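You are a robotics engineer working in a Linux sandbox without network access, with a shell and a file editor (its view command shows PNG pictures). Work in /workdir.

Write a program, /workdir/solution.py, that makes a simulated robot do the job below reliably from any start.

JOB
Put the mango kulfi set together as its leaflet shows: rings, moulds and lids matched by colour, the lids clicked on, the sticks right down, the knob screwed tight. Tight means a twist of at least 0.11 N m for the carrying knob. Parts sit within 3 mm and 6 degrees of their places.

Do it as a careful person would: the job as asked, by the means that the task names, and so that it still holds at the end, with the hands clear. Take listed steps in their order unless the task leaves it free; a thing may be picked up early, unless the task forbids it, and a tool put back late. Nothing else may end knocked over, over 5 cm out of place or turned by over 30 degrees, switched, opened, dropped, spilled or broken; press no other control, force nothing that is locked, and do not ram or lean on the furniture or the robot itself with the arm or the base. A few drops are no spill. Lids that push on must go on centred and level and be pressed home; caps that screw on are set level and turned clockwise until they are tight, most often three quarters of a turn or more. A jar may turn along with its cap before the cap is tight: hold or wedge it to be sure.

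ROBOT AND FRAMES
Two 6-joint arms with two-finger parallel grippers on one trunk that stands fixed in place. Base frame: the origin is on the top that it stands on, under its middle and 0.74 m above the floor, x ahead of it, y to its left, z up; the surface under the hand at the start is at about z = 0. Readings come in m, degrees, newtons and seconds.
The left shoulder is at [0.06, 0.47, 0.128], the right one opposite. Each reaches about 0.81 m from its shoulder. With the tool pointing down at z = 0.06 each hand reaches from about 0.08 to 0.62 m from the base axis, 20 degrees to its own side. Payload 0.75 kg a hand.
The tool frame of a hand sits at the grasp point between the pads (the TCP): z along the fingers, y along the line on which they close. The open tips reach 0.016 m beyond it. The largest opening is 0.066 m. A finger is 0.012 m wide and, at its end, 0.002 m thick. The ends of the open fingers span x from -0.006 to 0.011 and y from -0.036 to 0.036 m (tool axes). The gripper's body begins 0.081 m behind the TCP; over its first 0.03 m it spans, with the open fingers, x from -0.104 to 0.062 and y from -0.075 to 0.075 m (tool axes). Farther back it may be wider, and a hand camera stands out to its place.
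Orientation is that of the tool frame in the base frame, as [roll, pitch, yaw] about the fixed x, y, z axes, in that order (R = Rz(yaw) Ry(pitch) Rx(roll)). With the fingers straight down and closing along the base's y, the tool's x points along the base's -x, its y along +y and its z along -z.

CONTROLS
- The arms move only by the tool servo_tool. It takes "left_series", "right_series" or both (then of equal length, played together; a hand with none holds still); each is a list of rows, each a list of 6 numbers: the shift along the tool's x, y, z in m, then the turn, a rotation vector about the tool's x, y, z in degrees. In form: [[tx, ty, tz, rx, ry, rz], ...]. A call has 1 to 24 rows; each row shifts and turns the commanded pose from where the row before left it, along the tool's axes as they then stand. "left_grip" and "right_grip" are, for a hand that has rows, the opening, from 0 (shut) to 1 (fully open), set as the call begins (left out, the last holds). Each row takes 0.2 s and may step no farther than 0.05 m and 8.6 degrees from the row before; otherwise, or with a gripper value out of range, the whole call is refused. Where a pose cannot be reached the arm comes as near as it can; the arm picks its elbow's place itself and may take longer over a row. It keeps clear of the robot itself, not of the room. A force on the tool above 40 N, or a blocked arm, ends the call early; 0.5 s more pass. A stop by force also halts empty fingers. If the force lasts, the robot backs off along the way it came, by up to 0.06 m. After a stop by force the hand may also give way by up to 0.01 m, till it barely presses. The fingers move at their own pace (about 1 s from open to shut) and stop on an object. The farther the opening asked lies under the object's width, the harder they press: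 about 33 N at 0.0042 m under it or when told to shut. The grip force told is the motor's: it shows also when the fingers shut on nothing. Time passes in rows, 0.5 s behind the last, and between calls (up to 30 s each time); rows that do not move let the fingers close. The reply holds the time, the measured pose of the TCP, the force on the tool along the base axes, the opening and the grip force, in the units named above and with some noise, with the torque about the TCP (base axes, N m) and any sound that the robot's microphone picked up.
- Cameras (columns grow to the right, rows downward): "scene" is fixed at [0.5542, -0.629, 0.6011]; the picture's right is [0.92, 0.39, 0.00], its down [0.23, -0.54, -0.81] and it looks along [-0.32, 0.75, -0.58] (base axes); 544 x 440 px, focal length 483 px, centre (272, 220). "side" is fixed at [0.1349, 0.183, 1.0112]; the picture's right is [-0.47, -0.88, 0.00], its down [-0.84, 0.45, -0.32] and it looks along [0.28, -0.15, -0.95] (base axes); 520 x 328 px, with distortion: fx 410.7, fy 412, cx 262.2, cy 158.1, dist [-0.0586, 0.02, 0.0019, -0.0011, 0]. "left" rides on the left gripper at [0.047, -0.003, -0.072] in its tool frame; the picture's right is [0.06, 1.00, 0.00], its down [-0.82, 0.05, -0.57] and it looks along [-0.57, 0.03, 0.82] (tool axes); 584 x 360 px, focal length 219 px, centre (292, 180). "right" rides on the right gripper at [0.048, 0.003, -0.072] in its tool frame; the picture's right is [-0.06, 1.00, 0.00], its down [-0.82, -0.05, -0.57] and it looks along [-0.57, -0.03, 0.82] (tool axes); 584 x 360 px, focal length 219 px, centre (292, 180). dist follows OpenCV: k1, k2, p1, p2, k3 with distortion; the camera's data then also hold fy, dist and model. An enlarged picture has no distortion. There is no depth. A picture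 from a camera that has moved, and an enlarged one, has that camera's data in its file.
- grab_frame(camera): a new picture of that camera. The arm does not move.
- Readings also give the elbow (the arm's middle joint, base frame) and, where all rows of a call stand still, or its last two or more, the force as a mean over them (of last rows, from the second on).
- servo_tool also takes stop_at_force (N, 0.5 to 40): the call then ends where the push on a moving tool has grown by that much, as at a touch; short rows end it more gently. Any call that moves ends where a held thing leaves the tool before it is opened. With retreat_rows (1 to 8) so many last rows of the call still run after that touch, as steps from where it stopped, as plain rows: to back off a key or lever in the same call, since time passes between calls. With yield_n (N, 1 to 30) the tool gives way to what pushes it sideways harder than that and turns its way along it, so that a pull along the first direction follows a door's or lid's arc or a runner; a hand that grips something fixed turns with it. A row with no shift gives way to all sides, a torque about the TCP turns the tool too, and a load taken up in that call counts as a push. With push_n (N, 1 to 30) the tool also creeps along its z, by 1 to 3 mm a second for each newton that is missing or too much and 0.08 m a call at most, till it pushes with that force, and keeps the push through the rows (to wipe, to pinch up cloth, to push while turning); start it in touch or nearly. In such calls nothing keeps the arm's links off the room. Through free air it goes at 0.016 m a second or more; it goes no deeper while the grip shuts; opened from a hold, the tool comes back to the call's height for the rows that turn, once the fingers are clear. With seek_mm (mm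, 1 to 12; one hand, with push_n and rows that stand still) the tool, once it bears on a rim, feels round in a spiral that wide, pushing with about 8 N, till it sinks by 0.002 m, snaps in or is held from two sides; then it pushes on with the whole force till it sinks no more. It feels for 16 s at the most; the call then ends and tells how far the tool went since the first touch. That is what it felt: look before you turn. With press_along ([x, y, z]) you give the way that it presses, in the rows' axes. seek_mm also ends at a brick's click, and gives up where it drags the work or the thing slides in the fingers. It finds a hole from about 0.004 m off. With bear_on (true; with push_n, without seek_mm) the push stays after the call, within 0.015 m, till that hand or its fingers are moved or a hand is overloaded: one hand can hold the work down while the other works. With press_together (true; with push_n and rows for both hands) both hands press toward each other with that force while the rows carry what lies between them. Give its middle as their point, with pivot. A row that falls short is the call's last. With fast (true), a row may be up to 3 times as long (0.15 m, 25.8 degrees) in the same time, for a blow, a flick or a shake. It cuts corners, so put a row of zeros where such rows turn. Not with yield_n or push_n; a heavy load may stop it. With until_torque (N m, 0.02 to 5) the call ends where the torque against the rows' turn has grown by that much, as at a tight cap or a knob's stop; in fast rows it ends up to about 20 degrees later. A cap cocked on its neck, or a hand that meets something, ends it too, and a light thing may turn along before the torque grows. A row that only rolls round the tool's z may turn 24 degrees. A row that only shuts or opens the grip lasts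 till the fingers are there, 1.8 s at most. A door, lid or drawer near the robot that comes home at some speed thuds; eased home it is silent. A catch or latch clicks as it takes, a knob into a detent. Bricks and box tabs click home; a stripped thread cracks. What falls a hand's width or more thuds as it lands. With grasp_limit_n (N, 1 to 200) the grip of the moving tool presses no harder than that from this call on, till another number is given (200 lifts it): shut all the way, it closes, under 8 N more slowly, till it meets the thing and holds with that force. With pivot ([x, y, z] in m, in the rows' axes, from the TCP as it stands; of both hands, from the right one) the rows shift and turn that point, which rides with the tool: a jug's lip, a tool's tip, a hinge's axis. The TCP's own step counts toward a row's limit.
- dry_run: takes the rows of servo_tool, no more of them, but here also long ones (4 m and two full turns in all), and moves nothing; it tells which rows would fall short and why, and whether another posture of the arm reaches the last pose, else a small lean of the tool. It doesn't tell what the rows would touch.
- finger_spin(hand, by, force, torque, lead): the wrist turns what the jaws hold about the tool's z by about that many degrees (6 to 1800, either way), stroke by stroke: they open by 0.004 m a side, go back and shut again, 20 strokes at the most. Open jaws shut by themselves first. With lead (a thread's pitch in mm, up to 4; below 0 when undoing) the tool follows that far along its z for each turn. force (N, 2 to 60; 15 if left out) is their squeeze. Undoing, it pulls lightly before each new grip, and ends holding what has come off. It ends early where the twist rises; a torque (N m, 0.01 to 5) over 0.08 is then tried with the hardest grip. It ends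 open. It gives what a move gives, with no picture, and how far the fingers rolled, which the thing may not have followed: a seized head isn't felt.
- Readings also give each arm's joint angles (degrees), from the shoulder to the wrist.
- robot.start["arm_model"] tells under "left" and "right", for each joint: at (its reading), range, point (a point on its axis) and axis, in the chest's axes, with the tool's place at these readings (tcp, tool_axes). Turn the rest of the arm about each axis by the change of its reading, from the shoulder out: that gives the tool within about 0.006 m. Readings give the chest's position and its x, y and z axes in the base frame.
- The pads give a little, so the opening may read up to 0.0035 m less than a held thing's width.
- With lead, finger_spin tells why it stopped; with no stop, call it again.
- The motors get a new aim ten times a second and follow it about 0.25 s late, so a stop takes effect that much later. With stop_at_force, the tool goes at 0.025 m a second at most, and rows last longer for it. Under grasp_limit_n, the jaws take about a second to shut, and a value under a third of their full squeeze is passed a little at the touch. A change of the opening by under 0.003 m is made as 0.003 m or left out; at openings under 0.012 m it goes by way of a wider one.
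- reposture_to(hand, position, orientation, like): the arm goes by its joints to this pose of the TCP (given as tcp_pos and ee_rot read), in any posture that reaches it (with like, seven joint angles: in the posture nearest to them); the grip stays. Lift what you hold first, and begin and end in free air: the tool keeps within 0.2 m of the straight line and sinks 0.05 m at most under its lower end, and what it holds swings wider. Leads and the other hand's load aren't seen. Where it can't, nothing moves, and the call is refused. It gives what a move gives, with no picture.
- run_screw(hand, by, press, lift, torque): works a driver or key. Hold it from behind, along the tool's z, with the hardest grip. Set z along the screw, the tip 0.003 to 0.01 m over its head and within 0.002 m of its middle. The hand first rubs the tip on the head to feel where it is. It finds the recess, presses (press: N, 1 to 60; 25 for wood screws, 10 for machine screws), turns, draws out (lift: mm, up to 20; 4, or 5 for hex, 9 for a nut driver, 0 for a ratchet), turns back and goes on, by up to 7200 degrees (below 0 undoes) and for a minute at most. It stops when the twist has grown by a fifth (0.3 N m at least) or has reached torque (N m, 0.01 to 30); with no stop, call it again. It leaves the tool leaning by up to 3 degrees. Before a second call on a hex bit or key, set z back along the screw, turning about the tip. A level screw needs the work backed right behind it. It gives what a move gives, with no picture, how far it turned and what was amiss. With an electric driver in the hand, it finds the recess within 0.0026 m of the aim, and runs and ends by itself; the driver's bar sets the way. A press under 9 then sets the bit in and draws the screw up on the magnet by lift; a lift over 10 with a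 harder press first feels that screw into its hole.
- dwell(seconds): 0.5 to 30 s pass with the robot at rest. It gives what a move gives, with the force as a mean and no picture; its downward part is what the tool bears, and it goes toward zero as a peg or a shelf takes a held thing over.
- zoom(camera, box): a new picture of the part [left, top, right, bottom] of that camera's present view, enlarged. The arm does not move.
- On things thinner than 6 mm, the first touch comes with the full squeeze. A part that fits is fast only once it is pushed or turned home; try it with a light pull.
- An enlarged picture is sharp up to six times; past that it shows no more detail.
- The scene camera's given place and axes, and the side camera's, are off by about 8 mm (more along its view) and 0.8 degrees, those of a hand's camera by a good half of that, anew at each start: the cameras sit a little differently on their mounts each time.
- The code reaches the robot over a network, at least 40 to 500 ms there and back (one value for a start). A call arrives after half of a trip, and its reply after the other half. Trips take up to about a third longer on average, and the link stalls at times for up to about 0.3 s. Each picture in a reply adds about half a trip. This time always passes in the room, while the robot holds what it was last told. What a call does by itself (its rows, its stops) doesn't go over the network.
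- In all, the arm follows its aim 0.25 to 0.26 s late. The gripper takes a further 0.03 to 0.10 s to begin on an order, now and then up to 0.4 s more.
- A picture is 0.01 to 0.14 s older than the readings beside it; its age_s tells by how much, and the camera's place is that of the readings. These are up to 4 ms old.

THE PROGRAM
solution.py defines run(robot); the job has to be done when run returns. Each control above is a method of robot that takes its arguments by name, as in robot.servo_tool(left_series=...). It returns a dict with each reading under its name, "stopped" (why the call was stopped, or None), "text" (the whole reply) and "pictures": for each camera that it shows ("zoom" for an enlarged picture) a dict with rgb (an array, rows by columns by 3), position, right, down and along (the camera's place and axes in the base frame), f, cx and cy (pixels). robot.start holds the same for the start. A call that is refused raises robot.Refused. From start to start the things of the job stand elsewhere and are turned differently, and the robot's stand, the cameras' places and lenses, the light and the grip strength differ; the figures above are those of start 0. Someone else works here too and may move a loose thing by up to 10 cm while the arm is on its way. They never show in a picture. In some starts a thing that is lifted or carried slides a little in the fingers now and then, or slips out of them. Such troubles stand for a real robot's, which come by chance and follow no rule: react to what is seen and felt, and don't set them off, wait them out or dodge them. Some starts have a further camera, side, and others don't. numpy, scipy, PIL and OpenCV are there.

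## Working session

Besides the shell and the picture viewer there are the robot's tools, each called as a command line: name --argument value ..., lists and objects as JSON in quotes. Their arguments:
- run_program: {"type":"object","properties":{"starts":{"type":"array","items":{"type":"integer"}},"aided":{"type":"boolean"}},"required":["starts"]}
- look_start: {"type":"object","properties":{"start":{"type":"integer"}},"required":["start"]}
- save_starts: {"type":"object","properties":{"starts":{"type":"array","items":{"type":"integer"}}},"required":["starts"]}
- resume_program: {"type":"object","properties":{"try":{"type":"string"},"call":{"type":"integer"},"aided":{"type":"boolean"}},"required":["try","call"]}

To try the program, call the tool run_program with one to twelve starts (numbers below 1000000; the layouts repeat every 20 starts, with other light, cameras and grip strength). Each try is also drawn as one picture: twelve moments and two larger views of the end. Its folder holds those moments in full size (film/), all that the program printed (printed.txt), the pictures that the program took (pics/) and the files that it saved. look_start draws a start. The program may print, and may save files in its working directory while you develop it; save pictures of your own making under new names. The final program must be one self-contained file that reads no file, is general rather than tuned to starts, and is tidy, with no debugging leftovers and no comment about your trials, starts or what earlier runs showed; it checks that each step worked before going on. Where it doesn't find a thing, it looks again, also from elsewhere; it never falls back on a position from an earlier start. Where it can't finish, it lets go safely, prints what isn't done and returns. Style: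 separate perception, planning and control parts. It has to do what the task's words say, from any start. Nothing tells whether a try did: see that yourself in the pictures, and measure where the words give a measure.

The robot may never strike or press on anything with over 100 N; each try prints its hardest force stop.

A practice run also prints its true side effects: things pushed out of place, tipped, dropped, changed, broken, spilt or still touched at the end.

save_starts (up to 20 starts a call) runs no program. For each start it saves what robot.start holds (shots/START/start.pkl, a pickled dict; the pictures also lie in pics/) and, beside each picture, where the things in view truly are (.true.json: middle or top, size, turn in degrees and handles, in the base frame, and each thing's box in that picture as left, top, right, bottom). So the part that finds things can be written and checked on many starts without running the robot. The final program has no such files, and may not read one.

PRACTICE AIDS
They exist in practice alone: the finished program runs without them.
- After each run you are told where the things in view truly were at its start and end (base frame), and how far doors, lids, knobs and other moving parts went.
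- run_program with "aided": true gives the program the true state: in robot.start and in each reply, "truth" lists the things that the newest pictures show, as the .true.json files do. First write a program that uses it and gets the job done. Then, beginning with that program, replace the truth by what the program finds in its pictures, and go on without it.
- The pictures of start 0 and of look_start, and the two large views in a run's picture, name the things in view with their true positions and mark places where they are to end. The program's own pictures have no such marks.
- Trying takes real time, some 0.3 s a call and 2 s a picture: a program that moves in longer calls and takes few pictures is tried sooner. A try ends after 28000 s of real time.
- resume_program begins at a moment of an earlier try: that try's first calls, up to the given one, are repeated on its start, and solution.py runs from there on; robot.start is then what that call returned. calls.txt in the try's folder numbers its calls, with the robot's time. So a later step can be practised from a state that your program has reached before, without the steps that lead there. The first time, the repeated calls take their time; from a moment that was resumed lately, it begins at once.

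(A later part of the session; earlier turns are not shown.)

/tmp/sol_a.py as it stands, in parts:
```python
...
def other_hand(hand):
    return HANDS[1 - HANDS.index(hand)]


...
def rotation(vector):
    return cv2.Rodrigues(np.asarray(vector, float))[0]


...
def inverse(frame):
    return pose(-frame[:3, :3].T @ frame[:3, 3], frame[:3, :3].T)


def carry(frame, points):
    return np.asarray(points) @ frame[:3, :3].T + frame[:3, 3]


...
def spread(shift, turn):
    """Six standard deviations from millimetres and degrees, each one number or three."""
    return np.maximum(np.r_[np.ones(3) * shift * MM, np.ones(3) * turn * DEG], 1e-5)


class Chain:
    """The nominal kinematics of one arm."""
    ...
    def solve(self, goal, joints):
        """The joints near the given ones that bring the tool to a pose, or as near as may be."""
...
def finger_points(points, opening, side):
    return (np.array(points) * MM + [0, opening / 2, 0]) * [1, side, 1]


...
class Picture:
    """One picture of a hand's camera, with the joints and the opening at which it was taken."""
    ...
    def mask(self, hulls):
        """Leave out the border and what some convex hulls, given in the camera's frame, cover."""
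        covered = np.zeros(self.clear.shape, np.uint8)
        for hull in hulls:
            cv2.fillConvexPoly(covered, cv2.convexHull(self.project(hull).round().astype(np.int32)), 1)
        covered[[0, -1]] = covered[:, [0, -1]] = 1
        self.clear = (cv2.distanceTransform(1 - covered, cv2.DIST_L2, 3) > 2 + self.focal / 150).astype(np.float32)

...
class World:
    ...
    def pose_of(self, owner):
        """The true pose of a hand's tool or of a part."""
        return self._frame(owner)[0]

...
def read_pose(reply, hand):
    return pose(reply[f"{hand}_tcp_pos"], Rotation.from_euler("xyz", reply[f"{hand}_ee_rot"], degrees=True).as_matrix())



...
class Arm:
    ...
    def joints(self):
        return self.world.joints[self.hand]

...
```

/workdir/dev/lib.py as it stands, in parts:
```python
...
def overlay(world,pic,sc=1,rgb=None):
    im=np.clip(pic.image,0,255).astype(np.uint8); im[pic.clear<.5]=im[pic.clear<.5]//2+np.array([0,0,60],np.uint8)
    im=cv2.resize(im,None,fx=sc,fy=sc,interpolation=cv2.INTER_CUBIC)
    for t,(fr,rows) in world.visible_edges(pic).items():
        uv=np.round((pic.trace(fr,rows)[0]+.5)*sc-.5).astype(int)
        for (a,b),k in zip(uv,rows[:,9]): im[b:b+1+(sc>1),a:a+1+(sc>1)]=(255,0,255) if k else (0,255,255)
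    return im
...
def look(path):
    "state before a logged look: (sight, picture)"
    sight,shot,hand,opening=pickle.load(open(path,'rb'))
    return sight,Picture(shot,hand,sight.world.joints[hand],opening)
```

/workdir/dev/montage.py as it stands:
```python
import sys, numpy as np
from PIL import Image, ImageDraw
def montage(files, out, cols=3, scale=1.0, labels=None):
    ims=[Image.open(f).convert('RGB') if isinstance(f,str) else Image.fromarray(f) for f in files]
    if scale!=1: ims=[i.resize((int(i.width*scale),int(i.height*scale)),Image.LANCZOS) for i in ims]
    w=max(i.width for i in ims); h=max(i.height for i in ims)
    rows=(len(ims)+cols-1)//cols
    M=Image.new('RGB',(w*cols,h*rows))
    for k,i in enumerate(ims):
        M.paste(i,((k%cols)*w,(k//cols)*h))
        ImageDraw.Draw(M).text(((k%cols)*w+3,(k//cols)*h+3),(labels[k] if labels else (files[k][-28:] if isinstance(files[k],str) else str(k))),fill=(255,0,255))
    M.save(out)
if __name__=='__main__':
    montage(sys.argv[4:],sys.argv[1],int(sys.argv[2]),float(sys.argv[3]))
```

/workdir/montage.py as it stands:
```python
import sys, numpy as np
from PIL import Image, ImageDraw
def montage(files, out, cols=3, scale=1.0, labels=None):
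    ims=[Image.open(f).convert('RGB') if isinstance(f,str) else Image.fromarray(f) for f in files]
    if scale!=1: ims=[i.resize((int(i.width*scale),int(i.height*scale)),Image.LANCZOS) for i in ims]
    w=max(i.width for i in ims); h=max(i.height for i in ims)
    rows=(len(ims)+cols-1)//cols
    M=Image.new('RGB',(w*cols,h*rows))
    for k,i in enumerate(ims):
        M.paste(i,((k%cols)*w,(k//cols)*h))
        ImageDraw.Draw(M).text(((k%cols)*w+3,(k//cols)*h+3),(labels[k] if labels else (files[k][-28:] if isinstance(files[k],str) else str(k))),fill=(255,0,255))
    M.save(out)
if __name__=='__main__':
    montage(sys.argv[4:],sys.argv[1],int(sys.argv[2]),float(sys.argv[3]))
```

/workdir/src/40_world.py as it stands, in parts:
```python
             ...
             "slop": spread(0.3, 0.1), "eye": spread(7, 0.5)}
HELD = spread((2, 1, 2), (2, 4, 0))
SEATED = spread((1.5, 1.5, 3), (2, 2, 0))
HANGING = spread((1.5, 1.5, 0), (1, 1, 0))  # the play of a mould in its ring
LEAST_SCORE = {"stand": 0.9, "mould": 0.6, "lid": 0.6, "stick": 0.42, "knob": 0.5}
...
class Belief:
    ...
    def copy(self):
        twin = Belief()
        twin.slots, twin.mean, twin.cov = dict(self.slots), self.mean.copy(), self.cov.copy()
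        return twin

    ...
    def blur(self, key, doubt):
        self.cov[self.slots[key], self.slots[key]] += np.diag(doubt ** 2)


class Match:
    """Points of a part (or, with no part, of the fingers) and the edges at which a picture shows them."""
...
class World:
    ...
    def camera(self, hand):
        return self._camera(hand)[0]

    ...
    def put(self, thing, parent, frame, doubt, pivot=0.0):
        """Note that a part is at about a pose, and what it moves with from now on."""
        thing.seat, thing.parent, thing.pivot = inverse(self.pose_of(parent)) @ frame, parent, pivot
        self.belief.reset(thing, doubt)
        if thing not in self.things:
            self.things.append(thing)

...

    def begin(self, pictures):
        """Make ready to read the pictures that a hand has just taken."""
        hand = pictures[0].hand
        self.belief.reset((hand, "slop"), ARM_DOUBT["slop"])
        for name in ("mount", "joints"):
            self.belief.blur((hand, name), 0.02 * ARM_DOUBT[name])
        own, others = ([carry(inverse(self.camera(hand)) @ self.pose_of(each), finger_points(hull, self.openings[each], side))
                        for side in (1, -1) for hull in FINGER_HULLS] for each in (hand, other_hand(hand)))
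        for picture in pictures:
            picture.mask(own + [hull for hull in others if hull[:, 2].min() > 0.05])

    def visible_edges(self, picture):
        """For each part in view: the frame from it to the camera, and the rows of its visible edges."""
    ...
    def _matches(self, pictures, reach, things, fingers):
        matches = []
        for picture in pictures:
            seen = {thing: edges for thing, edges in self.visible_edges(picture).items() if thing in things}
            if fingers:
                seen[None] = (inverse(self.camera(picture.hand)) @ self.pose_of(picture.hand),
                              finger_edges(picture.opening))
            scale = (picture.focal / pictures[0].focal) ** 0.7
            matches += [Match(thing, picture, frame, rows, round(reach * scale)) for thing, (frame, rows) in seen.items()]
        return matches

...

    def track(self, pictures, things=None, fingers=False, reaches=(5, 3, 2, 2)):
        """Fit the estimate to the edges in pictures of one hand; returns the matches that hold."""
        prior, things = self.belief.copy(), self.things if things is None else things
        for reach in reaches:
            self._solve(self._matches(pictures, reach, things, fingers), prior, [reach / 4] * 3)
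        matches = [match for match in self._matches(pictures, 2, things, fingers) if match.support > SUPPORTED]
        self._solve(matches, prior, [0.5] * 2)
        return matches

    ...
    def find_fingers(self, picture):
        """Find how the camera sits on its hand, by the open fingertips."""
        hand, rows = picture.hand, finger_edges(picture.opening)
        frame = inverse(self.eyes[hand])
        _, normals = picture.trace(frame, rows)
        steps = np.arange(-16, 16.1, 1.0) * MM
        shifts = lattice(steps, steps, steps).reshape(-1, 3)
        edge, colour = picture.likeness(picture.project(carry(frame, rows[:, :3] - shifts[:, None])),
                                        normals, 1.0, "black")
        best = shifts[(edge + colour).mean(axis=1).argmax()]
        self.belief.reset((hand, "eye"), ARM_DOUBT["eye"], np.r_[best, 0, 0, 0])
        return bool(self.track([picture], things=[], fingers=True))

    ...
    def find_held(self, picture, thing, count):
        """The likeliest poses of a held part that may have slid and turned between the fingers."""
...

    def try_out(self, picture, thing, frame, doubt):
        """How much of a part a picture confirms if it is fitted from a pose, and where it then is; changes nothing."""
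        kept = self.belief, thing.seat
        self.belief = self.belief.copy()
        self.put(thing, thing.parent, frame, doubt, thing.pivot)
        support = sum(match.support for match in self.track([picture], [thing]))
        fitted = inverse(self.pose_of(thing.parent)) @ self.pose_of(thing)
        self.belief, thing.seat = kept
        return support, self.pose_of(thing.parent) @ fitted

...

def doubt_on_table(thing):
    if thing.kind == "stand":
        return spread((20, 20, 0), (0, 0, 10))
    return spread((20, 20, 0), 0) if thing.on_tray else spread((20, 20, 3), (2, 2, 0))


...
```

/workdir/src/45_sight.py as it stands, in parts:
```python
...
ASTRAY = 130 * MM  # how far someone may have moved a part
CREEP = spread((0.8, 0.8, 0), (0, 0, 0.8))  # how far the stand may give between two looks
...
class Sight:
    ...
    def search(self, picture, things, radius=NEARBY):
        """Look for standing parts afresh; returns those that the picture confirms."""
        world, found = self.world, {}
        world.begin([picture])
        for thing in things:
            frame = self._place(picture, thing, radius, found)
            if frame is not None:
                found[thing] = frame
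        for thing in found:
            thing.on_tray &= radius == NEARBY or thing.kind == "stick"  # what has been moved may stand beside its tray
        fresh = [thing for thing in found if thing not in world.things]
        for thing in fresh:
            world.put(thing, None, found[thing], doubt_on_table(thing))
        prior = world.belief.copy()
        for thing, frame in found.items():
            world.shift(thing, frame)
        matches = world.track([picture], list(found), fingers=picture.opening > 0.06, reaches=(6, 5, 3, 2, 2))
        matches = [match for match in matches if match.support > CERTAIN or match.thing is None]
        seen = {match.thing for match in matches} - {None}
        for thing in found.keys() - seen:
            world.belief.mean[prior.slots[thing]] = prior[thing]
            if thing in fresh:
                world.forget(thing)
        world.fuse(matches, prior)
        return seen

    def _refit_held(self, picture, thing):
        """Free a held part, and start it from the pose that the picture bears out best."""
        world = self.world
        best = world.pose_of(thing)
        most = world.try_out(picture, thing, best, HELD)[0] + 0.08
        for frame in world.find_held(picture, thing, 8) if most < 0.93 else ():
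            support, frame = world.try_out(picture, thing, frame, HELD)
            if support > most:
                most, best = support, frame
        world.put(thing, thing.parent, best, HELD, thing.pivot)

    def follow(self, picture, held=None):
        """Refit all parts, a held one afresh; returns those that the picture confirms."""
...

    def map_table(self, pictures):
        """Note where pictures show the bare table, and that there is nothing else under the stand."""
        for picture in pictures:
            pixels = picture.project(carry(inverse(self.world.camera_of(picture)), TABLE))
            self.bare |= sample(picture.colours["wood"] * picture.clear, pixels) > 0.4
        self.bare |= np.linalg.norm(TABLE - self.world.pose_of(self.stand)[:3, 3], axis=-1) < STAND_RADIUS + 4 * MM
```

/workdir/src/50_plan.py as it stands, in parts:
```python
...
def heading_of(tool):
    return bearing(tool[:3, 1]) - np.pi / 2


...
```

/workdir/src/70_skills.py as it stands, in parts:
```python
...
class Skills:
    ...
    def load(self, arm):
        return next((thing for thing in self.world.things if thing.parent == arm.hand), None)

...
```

View /workdir/view/m.png

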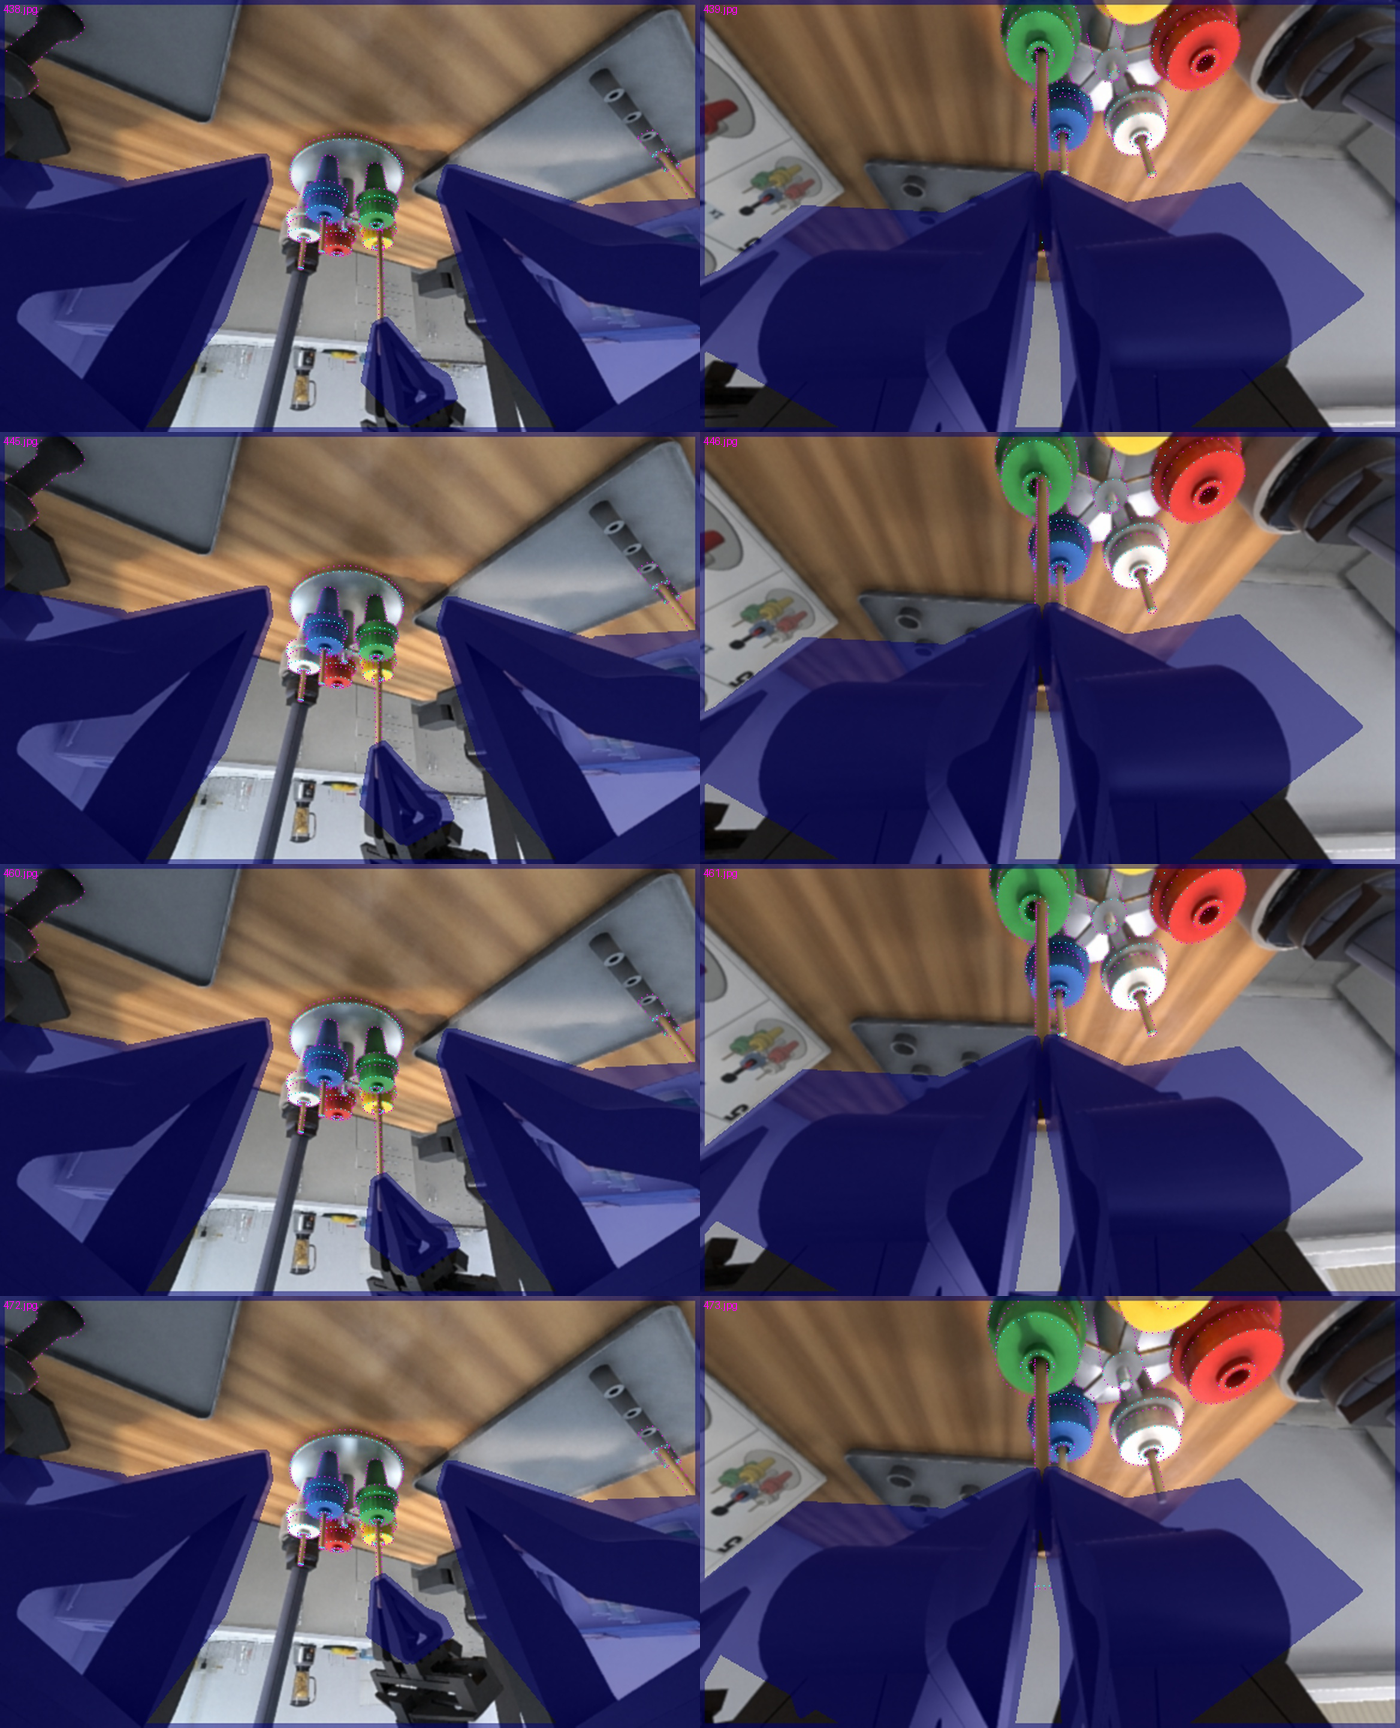

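```bash
cd /workdir; cat dev/lib.py; cat > dev/t_st.py <<'E'
import sys,pickle; sys.path.insert(0,'/workdir/dev')
from lib import *
import lib
np.set_printoptions(precision=1,suppress=True,linewidth=170)
run=sys.argv[1]; a,b=int(sys.argv[2]),int(sys.argv[3])
log=pickle.load(open(f'runs/{run}/log.pkl','rb'))
import os
sight=None
for n,name,k,r in log:
    if n<a or n>b: continue
    if os.path.exists(f'runs/{run}/ov/{n:03d}.pkl'):
        sight,shot,hand,op=pickle.load(open(f'runs/{run}/ov/{n:03d}.pkl','rb'))
        w=sight.world; pic=Picture(shot,hand,w.joints[hand],op)
        held=[t for t in w.things if t.parent=='right']
        if hand=='right':
            sight.follow(pic)
        print(n,'look',hand)
    elif sight is not None and name=='servo_tool' and 'right_series' in k:
        w.joints['right']=w.chains['right'].solve(read_pose(r,'right'),np.array(r['right_joint angles'])[Chain.JOINTS]*DEG)
    if sight is not None and held:
        t=held[0]; lid=[l for l in w.things if l.kind=='lid' and l.host is t.host][0]
        tool=w.pose_of('right'); h=rotation(heading_of(tool)*UP)
        d=(w.pose_of(t)[:3,3]-carry(w.pose_of(lid),22*MM*UP))
        dm=(w.pose_of(t)[:3,3]-carry(w.pose_of(t.host),92*MM*UP))
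        print('   ',n,name,'tip-hole',h.T@d/MM,'tip-mould',h.T@dm/MM,'tilt',h.T@w.pose_of(t)[:3,2]/DEG, 'q',w.joints['right']/DEG, r.get('right_contact_force'), r.get('stopped','')and 'STOP')
E
python3 dev/t_st.py 027_start48 438 476
```

```text
"dev: loads the src parts into one namespace"
import glob,sys,pickle,json,time
sys.path.insert(0,'/workdir/dev')
for _f in sorted(glob.glob('/workdir/src/[0-9]*.py')): exec(compile(open(_f).read(),_f,'exec'))
from montage import montage
np.set_printoptions(precision=3,suppress=True,linewidth=170)
def overlay(world,pic,sc=1,rgb=None):
    im=np.clip(pic.image,0,255).astype(np.uint8); im[pic.clear<.5]=im[pic.clear<.5]//2+np.array([0,0,60],np.uint8)
    im=cv2.resize(im,None,fx=sc,fy=sc,interpolation=cv2.INTER_CUBIC)
    for t,(fr,rows) in world.visible_edges(pic).items():
        uv=np.round((pic.trace(fr,rows)[0]+.5)*sc-.5).astype(int)
        for (a,b),k in zip(uv,rows[:,9]): im[b:b+1+(sc>1),a:a+1+(sc>1)]=(255,0,255) if k else (0,255,255)
    return im
def truth(s):
    T={}
    for c in ['scene','left','right','side']:
        for t in json.load(open(f'/workdir/shots/{s}/pics/000_{c}.true.json'))['things']: T[(t['name'],tuple(t['centre']))]=t
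    return list(T.values())
def look(path):
    "state before a logged look: (sight, picture)"
    sight,shot,hand,opening=pickle.load(open(path,'rb'))
    return sight,Picture(shot,hand,sight.world.joints[hand],opening)
438 look left
    438 grab_frame tip-hole [-5.  -0.   9.5] tip-mould [-5.1  0.3  9.9] tilt [ 0.7  0.4 57.3] q [ 65.1  15.9  70.5   8.8  78.  -36.6] None None
439 look right
    439 grab_frame tip-hole [-4.7  1.3  6. ] tip-mould [-4.8  1.6  6.4] tilt [ 1.   0.1 57.3] q [ 65.1  15.9  70.5   8.8  78.  -36.6] None None
    440 servo_tool tip-hole [-3.7  0.6  0.3] tip-mould [-3.7  0.9  0.8] tilt [ 0.7  0.3 57.3] q [ 65.1  15.7  72.    8.9  76.4 -36.7] [3.0, 6.3, 2.4] None
    441 servo_tool tip-hole [0.5 1.2 3.1] tip-mould [0.5 1.6 3.5] tilt [-0.2  0.4 57.3] q [ 65.1  15.5  72.    9.5  75.9 -37.2] [2.0, 4.2, -0.4] None
    442 servo_tool tip-hole [1.  1.6 3.4] tip-mould [0.9 1.9 3.8] tilt [-0.3  0.3 57.3] q [ 65.1  15.5  71.9   9.6  75.9 -37.2] [-0.7, -2.1, -0.6] None
    443 servo_tool tip-hole [-0.3  2.2  2.2] tip-mould [-0.4  2.5  2.7] tilt [ 0.   0.1 57.3] q [ 65.1  15.6  71.9   9.6  76.2 -37.3] [-1.9, -4.9, -2.6] None
    444 servo_tool tip-hole [-1.   3.1 -1.4] tip-mould [-1.1  3.5 -1. ] tilt [-0.1 -0.1 57.3] q [ 65.   15.4  73.    9.9  75.4 -37.5] [-1.8, -5.3, -2.0] STOP
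445 look left
    445 grab_frame tip-hole [-1.   3.1 -1.4] tip-mould [-1.1  3.5 -1. ] tilt [-0.1 -0.1 57.3] q [ 65.   15.4  73.    9.9  75.4 -37.5] None None
446 look right
    446 grab_frame tip-hole [-0.6  3.4 -2.4] tip-mould [-0.7  3.7 -2. ] tilt [-0.6 -0.1 57.3] q [ 65.   15.4  73.    9.9  75.4 -37.5] None None
    447 servo_tool tip-hole [-0.5  4.8  0.6] tip-mould [-0.6  5.2  1. ] tilt [-0.4 -0.9 57.3] q [ 64.8  16.   71.5  10.4  76.9 -37.5] [-1.9, -4.8, -2.9] None
    448 servo_tool tip-hole [ 1.3  5.9 31.2] tip-mould [ 1.3  6.2 31.6] tilt [-0.3 -1.6 57.3] q [ 64.6  17.6  63.3  10.7  84.  -36.3] [-2.9, -4.8, -3.1] None
    449 servo_tool tip-hole [-2.   3.5  5.5] tip-mould [-2.   3.8  5.9] tilt [ 0.4 -1.3 57.3] q [ 64.6  17.   68.9  10.2  79.4 -36.9] [3.6, 6.8, 1.6] None
450 look left
    450 grab_frame tip-hole [-2.7  2.1  9.3] tip-mould [-2.7  2.5  9.8] tilt [ 0.6 -0.9 57.3] q [ 64.6  17.   68.9  10.2  79.4 -36.9] None None
451 look right
    451 grab_frame tip-hole [-5.7 -2.   6.6] tip-mould [-5.8 -1.7  7.1] tilt [ 3.1  1.8 57.2] q [ 64.6  17.   68.9  10.2  79.4 -36.9] None None
    452 servo_tool tip-hole [-2.1  0.3 12.1] tip-mould [-2.1  0.6 12.5] tilt [ 0.4  0.2 57.3] q [ 63.1  16.   70.1  13.6  78.4 -38.7] [3.3, 6.0, 1.9] None
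453 look left
    453 grab_frame tip-hole [-2.1  0.3 12.1] tip-mould [-2.1  0.6 12.5] tilt [ 0.4  0.2 57.3] q [ 63.1  16.   70.1  13.6  78.4 -38.7] None None
454 look right
    454 grab_frame tip-hole [-4.6  5.9 12.8] tip-mould [-4.6  6.2 13.2] tilt [ 1.8 -3.  57.2] q [ 63.1  16.   70.1  13.6  78.4 -38.7] None None
    455 servo_tool tip-hole [-1.9  3.2 10.2] tip-mould [-1.9  3.5 10.6] tilt [ 0.5 -0.6 57.3] q [ 63.9  13.8  74.   12.4  74.  -39. ] [2.5, 5.3, 1.9] None
456 look left
    456 grab_frame tip-hole [-1.9  3.2 10.2] tip-mould [-1.9  3.5 10.6] tilt [ 0.5 -0.6 57.3] q [ 63.9  13.8  74.   12.4  74.  -39. ] None None
457 look right
    457 grab_frame tip-hole [-0.9 -0.3  7.3] tip-mould [-0.9  0.   7.7] tilt [-0.5  1.6 57.3] q [ 63.9  13.8  74.   12.4  74.  -39. ] None None
    458 servo_tool tip-hole [-0.2  1.6  4.3] tip-mould [-0.3  1.9  4.7] tilt [-0.4  0.2 57.3] q [ 63.4  14.6  73.4  13.6  74.7 -39.3] [-2.5, -4.8, -2.9] None
    459 servo_tool tip-hole [-0.1  1.  -3.8] tip-mould [-0.2  1.4 -3.3] tilt [-0.6  0.1 57.3] q [ 63.2  14.6  75.1  14.1  73.2 -39.9] [-2.6, -4.7, -3.3] STOP
460 look left
    460 grab_frame tip-hole [-0.1  1.  -3.8] tip-mould [-0.2  1.4 -3.3] tilt [-0.6  0.1 57.3] q [ 63.2  14.6  75.1  14.1  73.2 -39.9] None None
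461 look right
    461 grab_frame tip-hole [ 0.2  4.1 -4.5] tip-mould [ 0.1  4.5 -4. ] tilt [-1.6 -1.7 57.2] q [ 63.2  14.6  75.1  14.1  73.2 -39.9] None None
    462 servo_tool tip-hole [-1.8  4.6 -4. ] tip-mould [-1.9  5.  -3.6] tilt [-1.  -1.9 57.3] q [ 63.2  14.9  74.4  13.8  74.1 -39.7] [-1.8, -1.9, -1.3] None
    463 servo_tool tip-hole [-0.9  4.2 26.4] tip-mould [-0.9  4.5 26.8] tilt [-0.9 -1.8 57.3] q [ 63.2  15.6  67.5  13.3  80.2 -38.2] [-2.9, -4.8, -2.0] None
    464 servo_tool tip-hole [-6.7  4.2  2.9] tip-mould [-6.8  4.5  3.3] tilt [ 2.6 -0.5 57.2] q [ 65.1  16.5  69.7   9.6  78.6 -36.5] [3.3, 7.0, 2.0] None
465 look left
    465 grab_frame tip-hole [-2.8  3.2  8.2] tip-mould [-2.9  3.6  8.7] tilt [ 0.7 -0.4 57.3] q [ 65.1  16.5  69.7   9.6  78.6 -36.5] None None
466 look right
    466 grab_frame tip-hole [-11.8   4.6  18.3] tip-mould [-11.9   4.9  18.8] tilt [ 7.1 -1.2 56.8] q [ 65.1  16.5  69.7   9.6  78.6 -36.5] None None
    467 servo_tool tip-hole [-2.3  1.4 11.6] tip-mould [-2.4  1.8 12.1] tilt [ 0.4  0.3 57.3] q [ 63.6  11.8  79.6  13.9  67.9 -41.4] [3.4, 6.2, 1.9] None
468 look left
    468 grab_frame tip-hole [-2.3  1.4 11.6] tip-mould [-2.4  1.8 12.1] tilt [ 0.4  0.3 57.3] q [ 63.6  11.8  79.6  13.9  67.9 -41.4] None None
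469 look right
    469 grab_frame tip-hole [-2.6  1.3 13.1] tip-mould [-2.7  1.7 13.6] tilt [ 0.7  0.4 57.3] q [ 63.6  11.8  79.6  13.9  67.9 -41.4] None None
    470 servo_tool tip-hole [-1.1  1.1  4.6] tip-mould [-1.1  1.4  5. ] tilt [ 0.1  0.3 57.3] q [ 63.4  11.7  81.5  14.7  65.8 -42.3] [1.9, 4.1, 1.0] None
    471 servo_tool tip-hole [ -1.9   2.  -20.8] tip-mould [ -2.    2.3 -20.3] tilt [-0.2  0.  57.3] q [ 63.2  11.9  86.3  16.2  61.2 -44.6] [1.8, 0.2, 1.8] None
472 look left
    472 grab_frame tip-hole [ -1.9   2.  -20.8] tip-mould [ -2.    2.3 -20.3] tilt [-0.2  0.  57.3] q [ 63.2  11.9  86.3  16.2  61.2 -44.6] None None
473 look right
    473 grab_frame tip-hole [ -4.5   1.9 -21. ] tip-mould [ -4.6   2.3 -20.6] tilt [ 1.5  0.3 57.3] q [ 63.2  11.9  86.3  16.2  61.2 -44.6] None None
    474 servo_tool tip-hole [  1.7  -0.1 -78.7] tip-mould [  1.7   0.3 -78.3] tilt [-1.2  0.5 57.3] q [ 62.6  13.8  95.9  21.7  48.5 -51.3] [0.7, 1.0, 12.6] None
    475 servo_tool tip-hole [  2.7  -0.5 -78.7] tip-mould [  2.6  -0.1 -78.3] tilt [-1.4  0.4 57.3] q [ 62.5  13.8  96.   22.1  48.2 -51.3] [-0.5, -1.0, 8.7] None
    476 servo_tool tip-hole [  2.8  -0.2 -78.8] tip-mould [  2.7   0.2 -78.4] tilt [-1.4  0.4 57.3] q [ 62.6  13.7  96.1  21.9  48.1 -51. ] [-0.4, 1.3, 0.6] None
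```

```bash
cd /workdir; cat > dev/crop.py <<'E'
import sys,cv2,numpy as np
run,box,sc=sys.argv[1],[int(x) for x in sys.argv[2].split(',')],float(sys.argv[3])
ims=[]
for n in sys.argv[4:]:
    im=cv2.imread(f'/workdir/runs/{run}/ov/{int(n):03d}.jpg')[box[1]:box[3],box[0]:box[2]]
    im=cv2.resize(im,None,fx=sc,fy=sc,interpolation=cv2.INTER_CUBIC); cv2.putText(im,n,(3,14),0,0.5,(0,255,0),1); ims.append(im)
cv2.imwrite('/workdir/view/m.png',np.hstack(ims))
E
python3 dev/crop.py 027_start48 510,0,630,460 2 439 451 454 457 461 466 469
```

```text
(no output)
```

View /workdir/view/m.png

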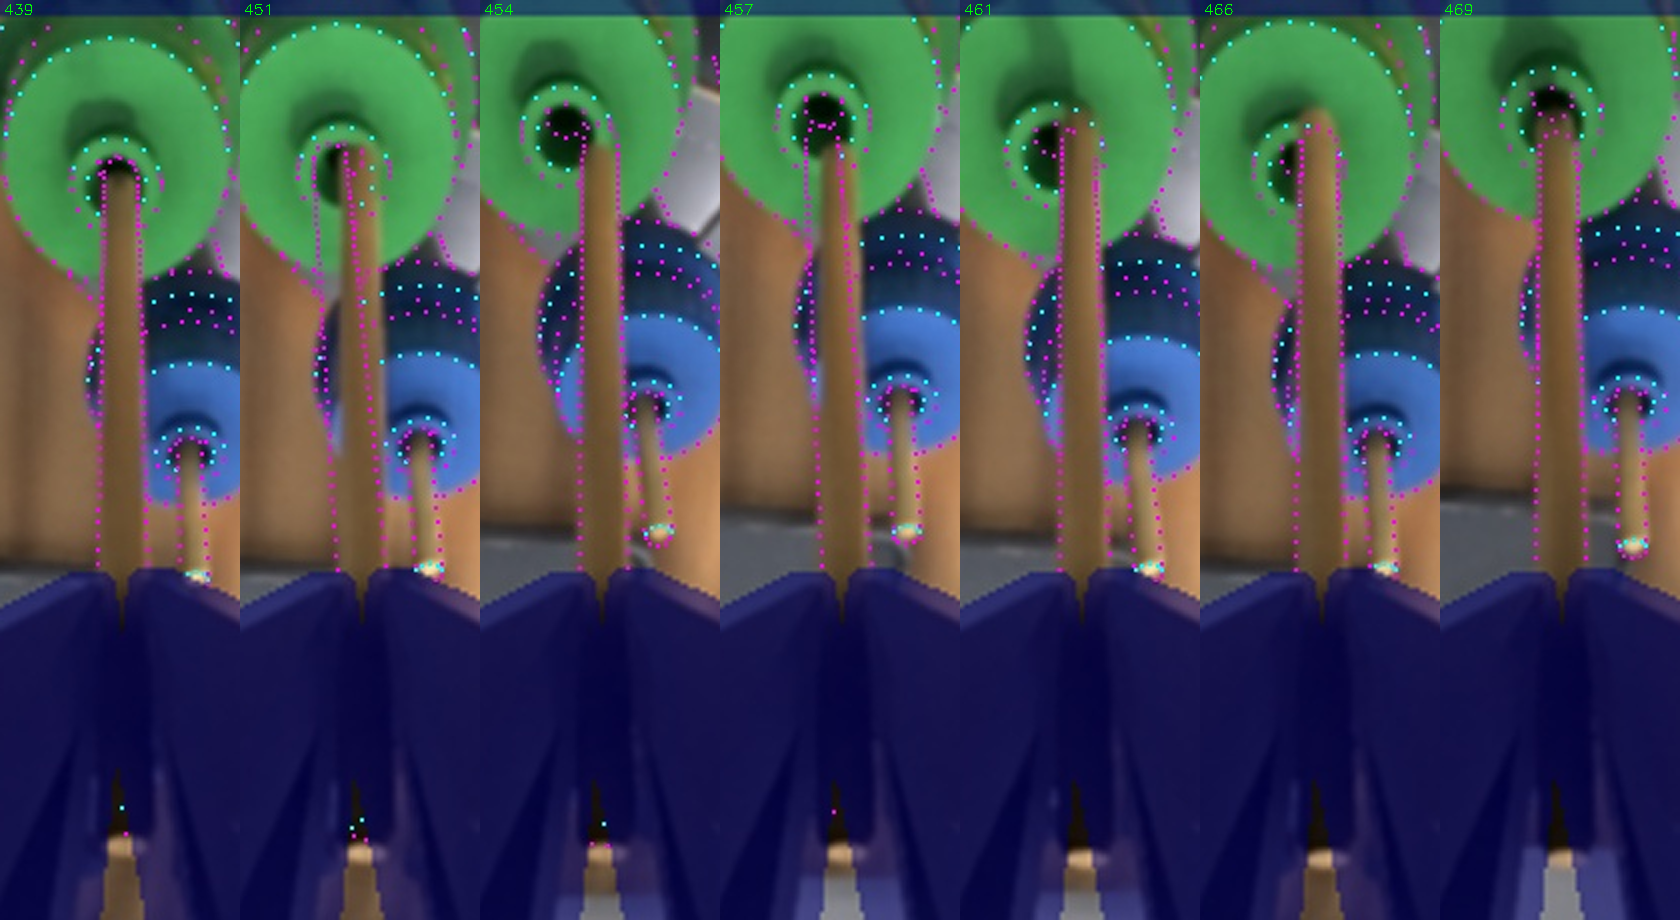

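```bash
cd /workdir; cat dev/ed.py; cp -r src /tmp/src_ctx4; cat > /tmp/e1.py <<'E'
import sys; sys.path.insert(0,'/workdir/dev')
def sub(f,a,b):
    p='/workdir/src/'+f; s=open(p).read(); assert s.count(a)==1,(f,a,s.count(a)); open(p,'w').write(s.replace(a,b))
W='40_world.py'
sub(W,'''    def begin(self, pictures):
        """Make ready to read the pictures that a hand has just taken."""
        hand = pictures[0].hand
''','''    def begin(self, picture):
        """Make ready to read the picture that a hand has just taken."""
        hand = picture.hand
''')
sub(W,'''        own, others = ([carry(inverse(self.camera(hand)) @ self.pose_of(each), finger_points(hull, self.openings[each], side))
                        for side in (1, -1) for hull in FINGER_HULLS] for each in (hand, other_hand(hand)))
        for picture in pictures:
            picture.mask(own + [hull for hull in others if hull[:, 2].min() > 0.05])
''','''        to_camera = inverse(self.camera(hand))
        own, others = ([carry(to_camera @ self.pose_of(each), finger_points(hull, self.openings[each], side))
                        for side in (1, -1) for hull in FINGER_HULLS] for each in (hand, other_hand(hand)))
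        picture.mask(own + [hull for hull in others if hull[:, 2].min() > 0.05])
''')
sub(W,'''            if fingers:
''','''            if fingers and picture.opening > 60 * MM:
''')
sub(W,'''            scale = (picture.focal / pictures[0].focal) ** 0.7
            matches += [Match(thing, picture, frame, rows, round(reach * scale)) for thing, (frame, rows) in seen.items()]
''','''            matches += [Match(thing, picture, frame, rows, reach) for thing, (frame, rows) in seen.items()]
''')
sub(W,'''    def track(self, pictures, things=None, fingers=False, reaches=(5, 3, 2, 2)):
        """Fit the estimate to the edges in pictures of one hand; returns the matches that hold."""
        prior, things = self.belief.copy(), self.things if things is None else things
''','''    def track(self, pictures, things, fingers=False, reaches=(5, 3, 2, 2)):
        """Fit the estimate to the edges of some parts, and of open fingers; returns the matches that hold."""
        prior = self.belief.copy()
''')
sub(W,"self.track([picture], things=[], fingers=True)","self.track([picture], [], fingers=True)")
sub(W,'''    def try_out(self, picture, thing, frame, doubt):
        """How much of a part a picture confirms if it is fitted from a pose, and where it then is; changes nothing."""
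''','''    def try_out(self, pictures, thing, frame, doubt):
        """How much of a part pictures confirm if it is fitted from a pose, and where it then is; changes nothing."""
''')
sub(W,"support = sum(match.support for match in self.track([picture], [thing]))","support = sum(match.support for match in self.track(pictures, [thing])) / len(pictures)")
sub(W,'''HELD = spread((2, 1, 2), (2, 4, 0))
''','''HELD = spread((2, 1, 2), (2, 4, 0))
PINCHED = spread((2, 0.3, 2), (0.5, 4, 0))  # a stick, which lies flat between the pads
''')
sub(W,'''def doubt_on_table(thing):''','''def doubt_in_hand(thing):
    return PINCHED if thing.kind == "stick" else HELD


def doubt_on_table(thing):''')
S='45_sight.py'
sub(S,'''        world, found = self.world, {}
        world.begin([picture])
''','''        world, found = self.world, {}
        world.begin(picture)
''')
sub(S,"fingers=picture.opening > 0.06, reaches","fingers=True, reaches")
s=open('/workdir/src/'+S).read()
a=s.index('    def _refit_held'); b=s.index('    def map_table')
s=s[:a]+'''    def _refit_held(self, pictures, thing):
        """Start a held part from the pose that the pictures bear out best, if that is worth the shift to it."""
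        world, doubt = self.world, doubt_in_hand(thing)
        best = last = world.pose_of(thing)
        most = world.try_out(pictures, thing, last, doubt)[0] + 0.04
        for frame in world.find_held(pictures[-1], thing, 8) if most < 0.89 else ():
            support, frame = world.try_out(pictures, thing, frame, doubt)
            support -= 6 * np.linalg.norm(carry(frame, thing.pivot * UP) - carry(last, thing.pivot * UP))
            if support > most:
                most, best = support, frame
        world.put(thing, thing.parent, best, doubt, thing.pivot)

    def follow(self, pictures, slid=None):
        """Refit all parts, and a held one that may have slid last; returns those that the first picture confirms."""
        world = self.world
        for picture in pictures:
            world.begin(picture)
        world.belief.blur(self.stand, CREEP)
        matches = world.track(pictures, [thing for thing in world.things if thing is not slid], fingers=True)
        if slid:
            self._refit_held(pictures, slid)
            matches += world.track(pictures, [slid])
        seen = {match.thing for match in matches if match.picture is pictures[0]} - {None}
        gone = [thing for thing, (_, rows) in world.visible_edges(pictures[0]).items()
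                if thing not in seen and thing.parent is None and len(rows) > 40]
        return seen | self.search(pictures[0], gone, ASTRAY) if gone else seen

'''+s[b:]
open('/workdir/src/'+S,'w').write(s)
E
python3 /tmp/e1.py
cat > dev/t_joint.py <<'E'
"joint refit of logged stick looks; the held pose is carried on from look to look"
import sys,pickle,re,os; sys.path.insert(0,'/workdir/dev')
from lib import *
np.set_printoptions(precision=1,suppress=True,linewidth=170,floatmode='fixed')
for run in sys.argv[1:]:
    L=open(f'runs/{run}/out.txt').read().split('\n'); last={}
    for i,l in enumerate(L):
        m=re.match(r' +\[(\d+)\] follow l .* held',l)
        if not m or not re.match(r' +\[%d\] follow r .* held'%(int(m[1])+1),L[i+1]): continue
        n=int(m[1]); sight,lp=look(f'runs/{run}/ov/{n:03d}.pkl'); _,rp=look(f'runs/{run}/ov/{n+1:03d}.pkl')
        w=sight.world; t=[t for t in w.things if t.parent=='right'][0]; key=w.things.index(t)
        if key in last: w.put(t,'right',w.pose_of('right')@last[key],doubt_in_hand(t),t.pivot)
        h0=inverse(w.pose_of('right'))@w.pose_of(t); s0=inverse(w.pose_of(sight.stand))@w.pose_of('right'); l0=inverse(w.pose_of(sight.stand))@w.pose_of('left')
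        seen=sight.follow([rp,lp],t)
        h=last[key]=inverse(w.pose_of('right'))@w.pose_of(t)
        sup=[m.support for m in w._matches([rp,lp],2,[t],False)]
        lid=[l for l in w.things if l.kind=='lid' and l.host is t.host][0]; hh=rotation(heading_of(w.pose_of('right'))*UP)
        print(run[4:],n,t in seen,np.array(sup)*100,'d',gap(h,h0)*np.r_[[1e3]*3,[1/DEG]*3],'pad',carry(h,t.pivot*UP)/MM,'tipy %.1f'%(h[1,3]/MM),'R',gap(inverse(w.pose_of(sight.stand))@w.pose_of('right'),s0)[:3]/MM,'L',gap(inverse(w.pose_of(sight.stand))@w.pose_of('left'),l0)[:3]/MM,'hole',hh.T@(w.pose_of(t)[:3,3]-carry(w.pose_of(lid),22*MM*UP))/MM)
        os.makedirs('/tmp/j',exist_ok=True)
        cv2.imwrite(f'/tmp/j/{run}_{n}r.png',overlay(w,rp,2)[...,::-1]); cv2.imwrite(f'/tmp/j/{run}_{n}l.png',overlay(w,lp,2)[...,::-1])
E
python3 dev/t_joint.py 027_start48 027_start46
```

```text
def sub(path, old, new, count=1):
    s=open(path).read()
    assert old in s, (path, old)
    open(path,'w').write(s.replace(old,new,count))
def between(path, a, b, new):
    s=open(path).read(); i=s.index(a); j=s.index(b,i) if b else len(s)
    open(path,'w').write(s[:i]+new+s[j:])
start48 385 True [96.8 90.5] d [-0.2 -0.7  1.0  0.2 -0.1 -0.1] pad [ 2.8 -0.2 10.0] tipy -0.1 R [-0.0 -0.2  0.1] L [-0.1  0.0 -0.1] hole [-2.7 -0.6  7.7]
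start48 391 True [ 93.5 100.0] d [ 0.5 -0.0  0.0 -0.0  0.3  0.0] pad [ 2.8 -0.3 10.3] tipy -0.1 R [0.1 0.0 0.3] L [0.0 0.3 0.0] hole [  0.2  -0.5 -20.5]
start48 411 True [ 98.9 100.0] d [-0.3  0.0  0.7 -0.0  0.4  0.0] pad [ 1.4 -0.1 10.1] tipy 0.1 R [ 0.1 -0.1 -0.4] L [ 0.1 -0.1  0.0] hole [-2.3 -2.1  9.1]
start48 418 True [ 92.8 100.0] d [ 0.7 -0.0 -0.0  0.0  0.4 -0.0] pad [ 1.3 -0.1 10.4] tipy 0.1 R [ 0.7 -0.0  0.2] L [-0.3 -1.0  0.1] hole [ -1.3  -0.1 -25.7]
start48 438 True [94.3 90.2] d [ 0.8  1.4  0.7 -0.5  1.2  0.2] pad [ 0.7 -0.4 11.1] tipy 0.2 R [-0.3  0.3 -0.5] L [-0.3  0.4 -0.1] hole [-5.5  1.6  8.1]
start48 445 True [93.2 80.5] d [ 3.1  0.1 -2.1 -0.0  1.8 -0.0] pad [ 0.6 -0.3 10.4] tipy 0.4 R [-0.1  0.0 -0.0] L [-0.2 -0.1 -0.1] hole [-5.5  3.7  1.4]
start48 450 True [92.1 82.9] d [ 1.2 -0.1 -0.1  0.1  0.9 -0.0] pad [ 0.4 -0.3 11.1] tipy 0.3 R [-0.2 -0.1  0.1] L [-0.1 -0.2 -0.1] hole [-8.2  3.6  9.0]
start48 453 True [92.2 90.2] d [-0.3 -0.0  0.2  0.0 -0.3 -0.0] pad [ 0.5 -0.3 11.0] tipy 0.2 R [0.2 0.1 0.1] L [0.2 0.0 0.0] hole [-4.1  5.8 14.6]
start48 456 True [90.0 95.1] d [ 0.7 -0.1 -0.2  0.1  0.6 -0.0] pad [ 0.3 -0.2 11.3] tipy 0.2 R [-0.0 -0.1 -0.3] L [0.0 0.0 0.0] hole [-2.4  3.0 11.5]
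start48 460 True [95.6 85.4] d [ 3.5  0.4 -2.6 -0.2  1.9  0.1] pad [ 0.5 -0.2 10.4] tipy 0.6 R [-0.0  0.1 -0.4] L [ 0.2  0.5 -0.1] hole [-6.1  4.8  1.0]
start48 465 True [90.1 95.0] d [ 0.2 -0.3 -0.2  0.1  0.1 -0.0] pad [ 0.5 -0.3 10.3] tipy 0.3 R [0.2 0.0 0.7] L [ 0.1  0.1 -0.0] hole [-12.6   4.6   9.6]
start48 468 True [91.2 87.8] d [ 1.5 -0.1 -0.3  0.0  1.1 -0.0] pad [ 0.2 -0.4 11.0] tipy 0.2 R [ 0.1  0.1 -0.2] L [-0.0 -0.1  0.0] hole [-3.4  1.2  2.3]
start48 472 True [96.6 95.8] d [ 2.3 -0.0 -1.1  0.0  1.5 -0.0] pad [-0.1 -0.3 11.4] tipy 0.2 R [-0.0  0.1 -0.2] L [ 0.2  0.7 -0.1] hole [ -5.0   2.0 -32.0]
start48 573 True [82.4 80.5] d [ 0.4  0.4 -0.1 -0.2 -0.9  0.1] pad [ 1.7 -0.3 10.5] tipy 0.6 R [-0.4 -0.4 -0.2] L [-0.9 -1.3  0.0] hole [-21.5   3.5   8.1]
start48 576 True [93.7 92.3] d [-7.7 -0.3  0.2  0.3 -7.2 -0.1] pad [ 6.2 -0.1  4.6] tipy 0.3 R [ 0.3 -0.1 -0.2] L [0.3 0.7 0.1] hole [ 0.1  1.4 20.6]
start48 581 True [94.2 96.8] d [ 2.4  0.1 -0.5 -0.0  1.5  0.0] pad [ 6.0 -0.0  5.3] tipy 0.4 R [-0.1  0.3 -0.1] L [-0.2  0.3 -0.1] hole [-2.8  0.4 -8.2]
start48 601 True [90.1 93.9] d [ 0.4 -0.2 -1.5 -0.2 -0.8  0.1] pad [4.4 0.1 7.4] tipy 0.1 R [0.1 0.1 0.3] L [-0.0 -0.2 -0.0] hole [-2.8 -1.0 12.6]
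start48 606 True [ 95.8 100.0] d [ 1.0  0.1 -1.2 -0.1  0.8  0.0] pad [ 4.1 -0.1  6.7] tipy 0.2 R [ 0.0  0.0 -0.0] L [-0.2 -0.6 -0.0] hole [ -2.6  -0.0 -21.9]
start46 390 True [98.9 97.4] d [ 0.0 -0.5 -0.1  0.1  0.2 -0.0] pad [ 3.3 -0.1  9.5] tipy -0.2 R [-0.4 -0.1 -0.3] L [-0.2  0.1 -0.1] hole [-2.6  2.5 10.1]
start46 397 True [94.5 96.4] d [ 0.8  0.0 -0.2 -0.0  0.5  0.0] pad [ 3.3 -0.1  9.8] tipy -0.1 R [ 0.1 -0.3 -0.1] L [0.4 0.1 0.0] hole [ -0.6  -0.0 -20.5]
start46 418 True [95.3 97.6] d [-1.1 -0.0 -0.9 -0.1  0.0  0.1] pad [ 1.5 -0.1  9.1] tipy 0.2 R [-0.8  0.1 -0.8] L [-1.3 -0.5  0.0] hole [-1.1  1.3  9.3]
start46 424 True [93.2 96.6] d [ 0.0 -0.3  0.6  0.1 -0.1 -0.0] pad [ 1.8 -0.2  9.5] tipy -0.1 R [0.5 0.1 0.1] L [0.8 0.4 0.0] hole [  1.0   0.9 -17.5]
start46 443 True [ 97.7 100.0] d [-0.3 -1.2 -0.1  0.3 -0.5 -0.1] pad [3.3 0.2 9.6] tipy -0.1 R [ 0.6 -0.6 -0.3] L [ 0.2 -0.2  0.1] hole [-1.4 -0.4  7.8]
start46 448 True [ 93.1 100.0] d [ 1.2 -0.1  0.1 -0.0  1.0  0.0] pad [ 2.8  0.1 10.5] tipy -0.2 R [-0.2  0.1  0.0] L [-0.6 -0.0  0.1] hole [ -0.4   0.5 -21.6]
start46 468 True [ 98.9 100.0] d [-0.1 -1.6 -1.8  0.4 -0.6 -0.2] pad [4.2 0.5 7.1] tipy -0.3 R [-0.6 -0.2 -0.5] L [0.2 0.6 0.1] hole [-3.1  0.7  8.5]
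start46 473 True [ 93.5 100.0] d [-0.5  0.2 -1.0 -0.2  0.1  0.1] pad [3.5 0.3 6.1] tipy -0.1 R [-0.3  0.6  0.1] L [-0.5  0.0  0.0] hole [  0.7  -0.4 -17.3]
start46 493 True [ 98.9 100.0] d [-1.0 -0.7 -0.2  0.2 -0.8 -0.1] pad [3.6 0.2 9.2] tipy -0.1 R [-0.1 -0.4 -0.6] L [-0.1  0.0  0.1] hole [-1.8  1.5  6.5]
start46 498 True [ 91.5 100.0] d [ 0.8  0.0 -0.9 -0.1  0.8  0.0] pad [3.1 0.1 8.8] tipy -0.1 R [0.3 0.1 0.4] L [-0.2 -0.1  0.0] hole [ -1.7   0.6 -21.2]
```

```bash
cd /workdir; cat > dev/crop2.py <<'E'
import sys,cv2,numpy as np
run=sys.argv[1]; lb=[int(x) for x in sys.argv[2].split(',')]
rows=[[],[]]
for n in sys.argv[3:]:
    for k,(c,box) in enumerate((('r',(510,0,630,300)),('l',(lb[0],lb[1],lb[0]+120,lb[1]+260)))):
        im=cv2.imread(f'/tmp/j/{run}_{n}{c}.png')[box[1]:box[3],box[0]:box[2]]
        im=cv2.resize(im,None,fx=2,fy=2,interpolation=cv2.INTER_CUBIC); cv2.putText(im,n,(3,14),0,0.5,(0,255,0),1); rows[k].append(im)
cv2.imwrite('/workdir/view/m.png',np.vstack([np.hstack(r) for r in rows]))
E
python3 dev/crop2.py 027_start48 570,300 438 445 450 456 460 465 468
```

```text
(no output)
```

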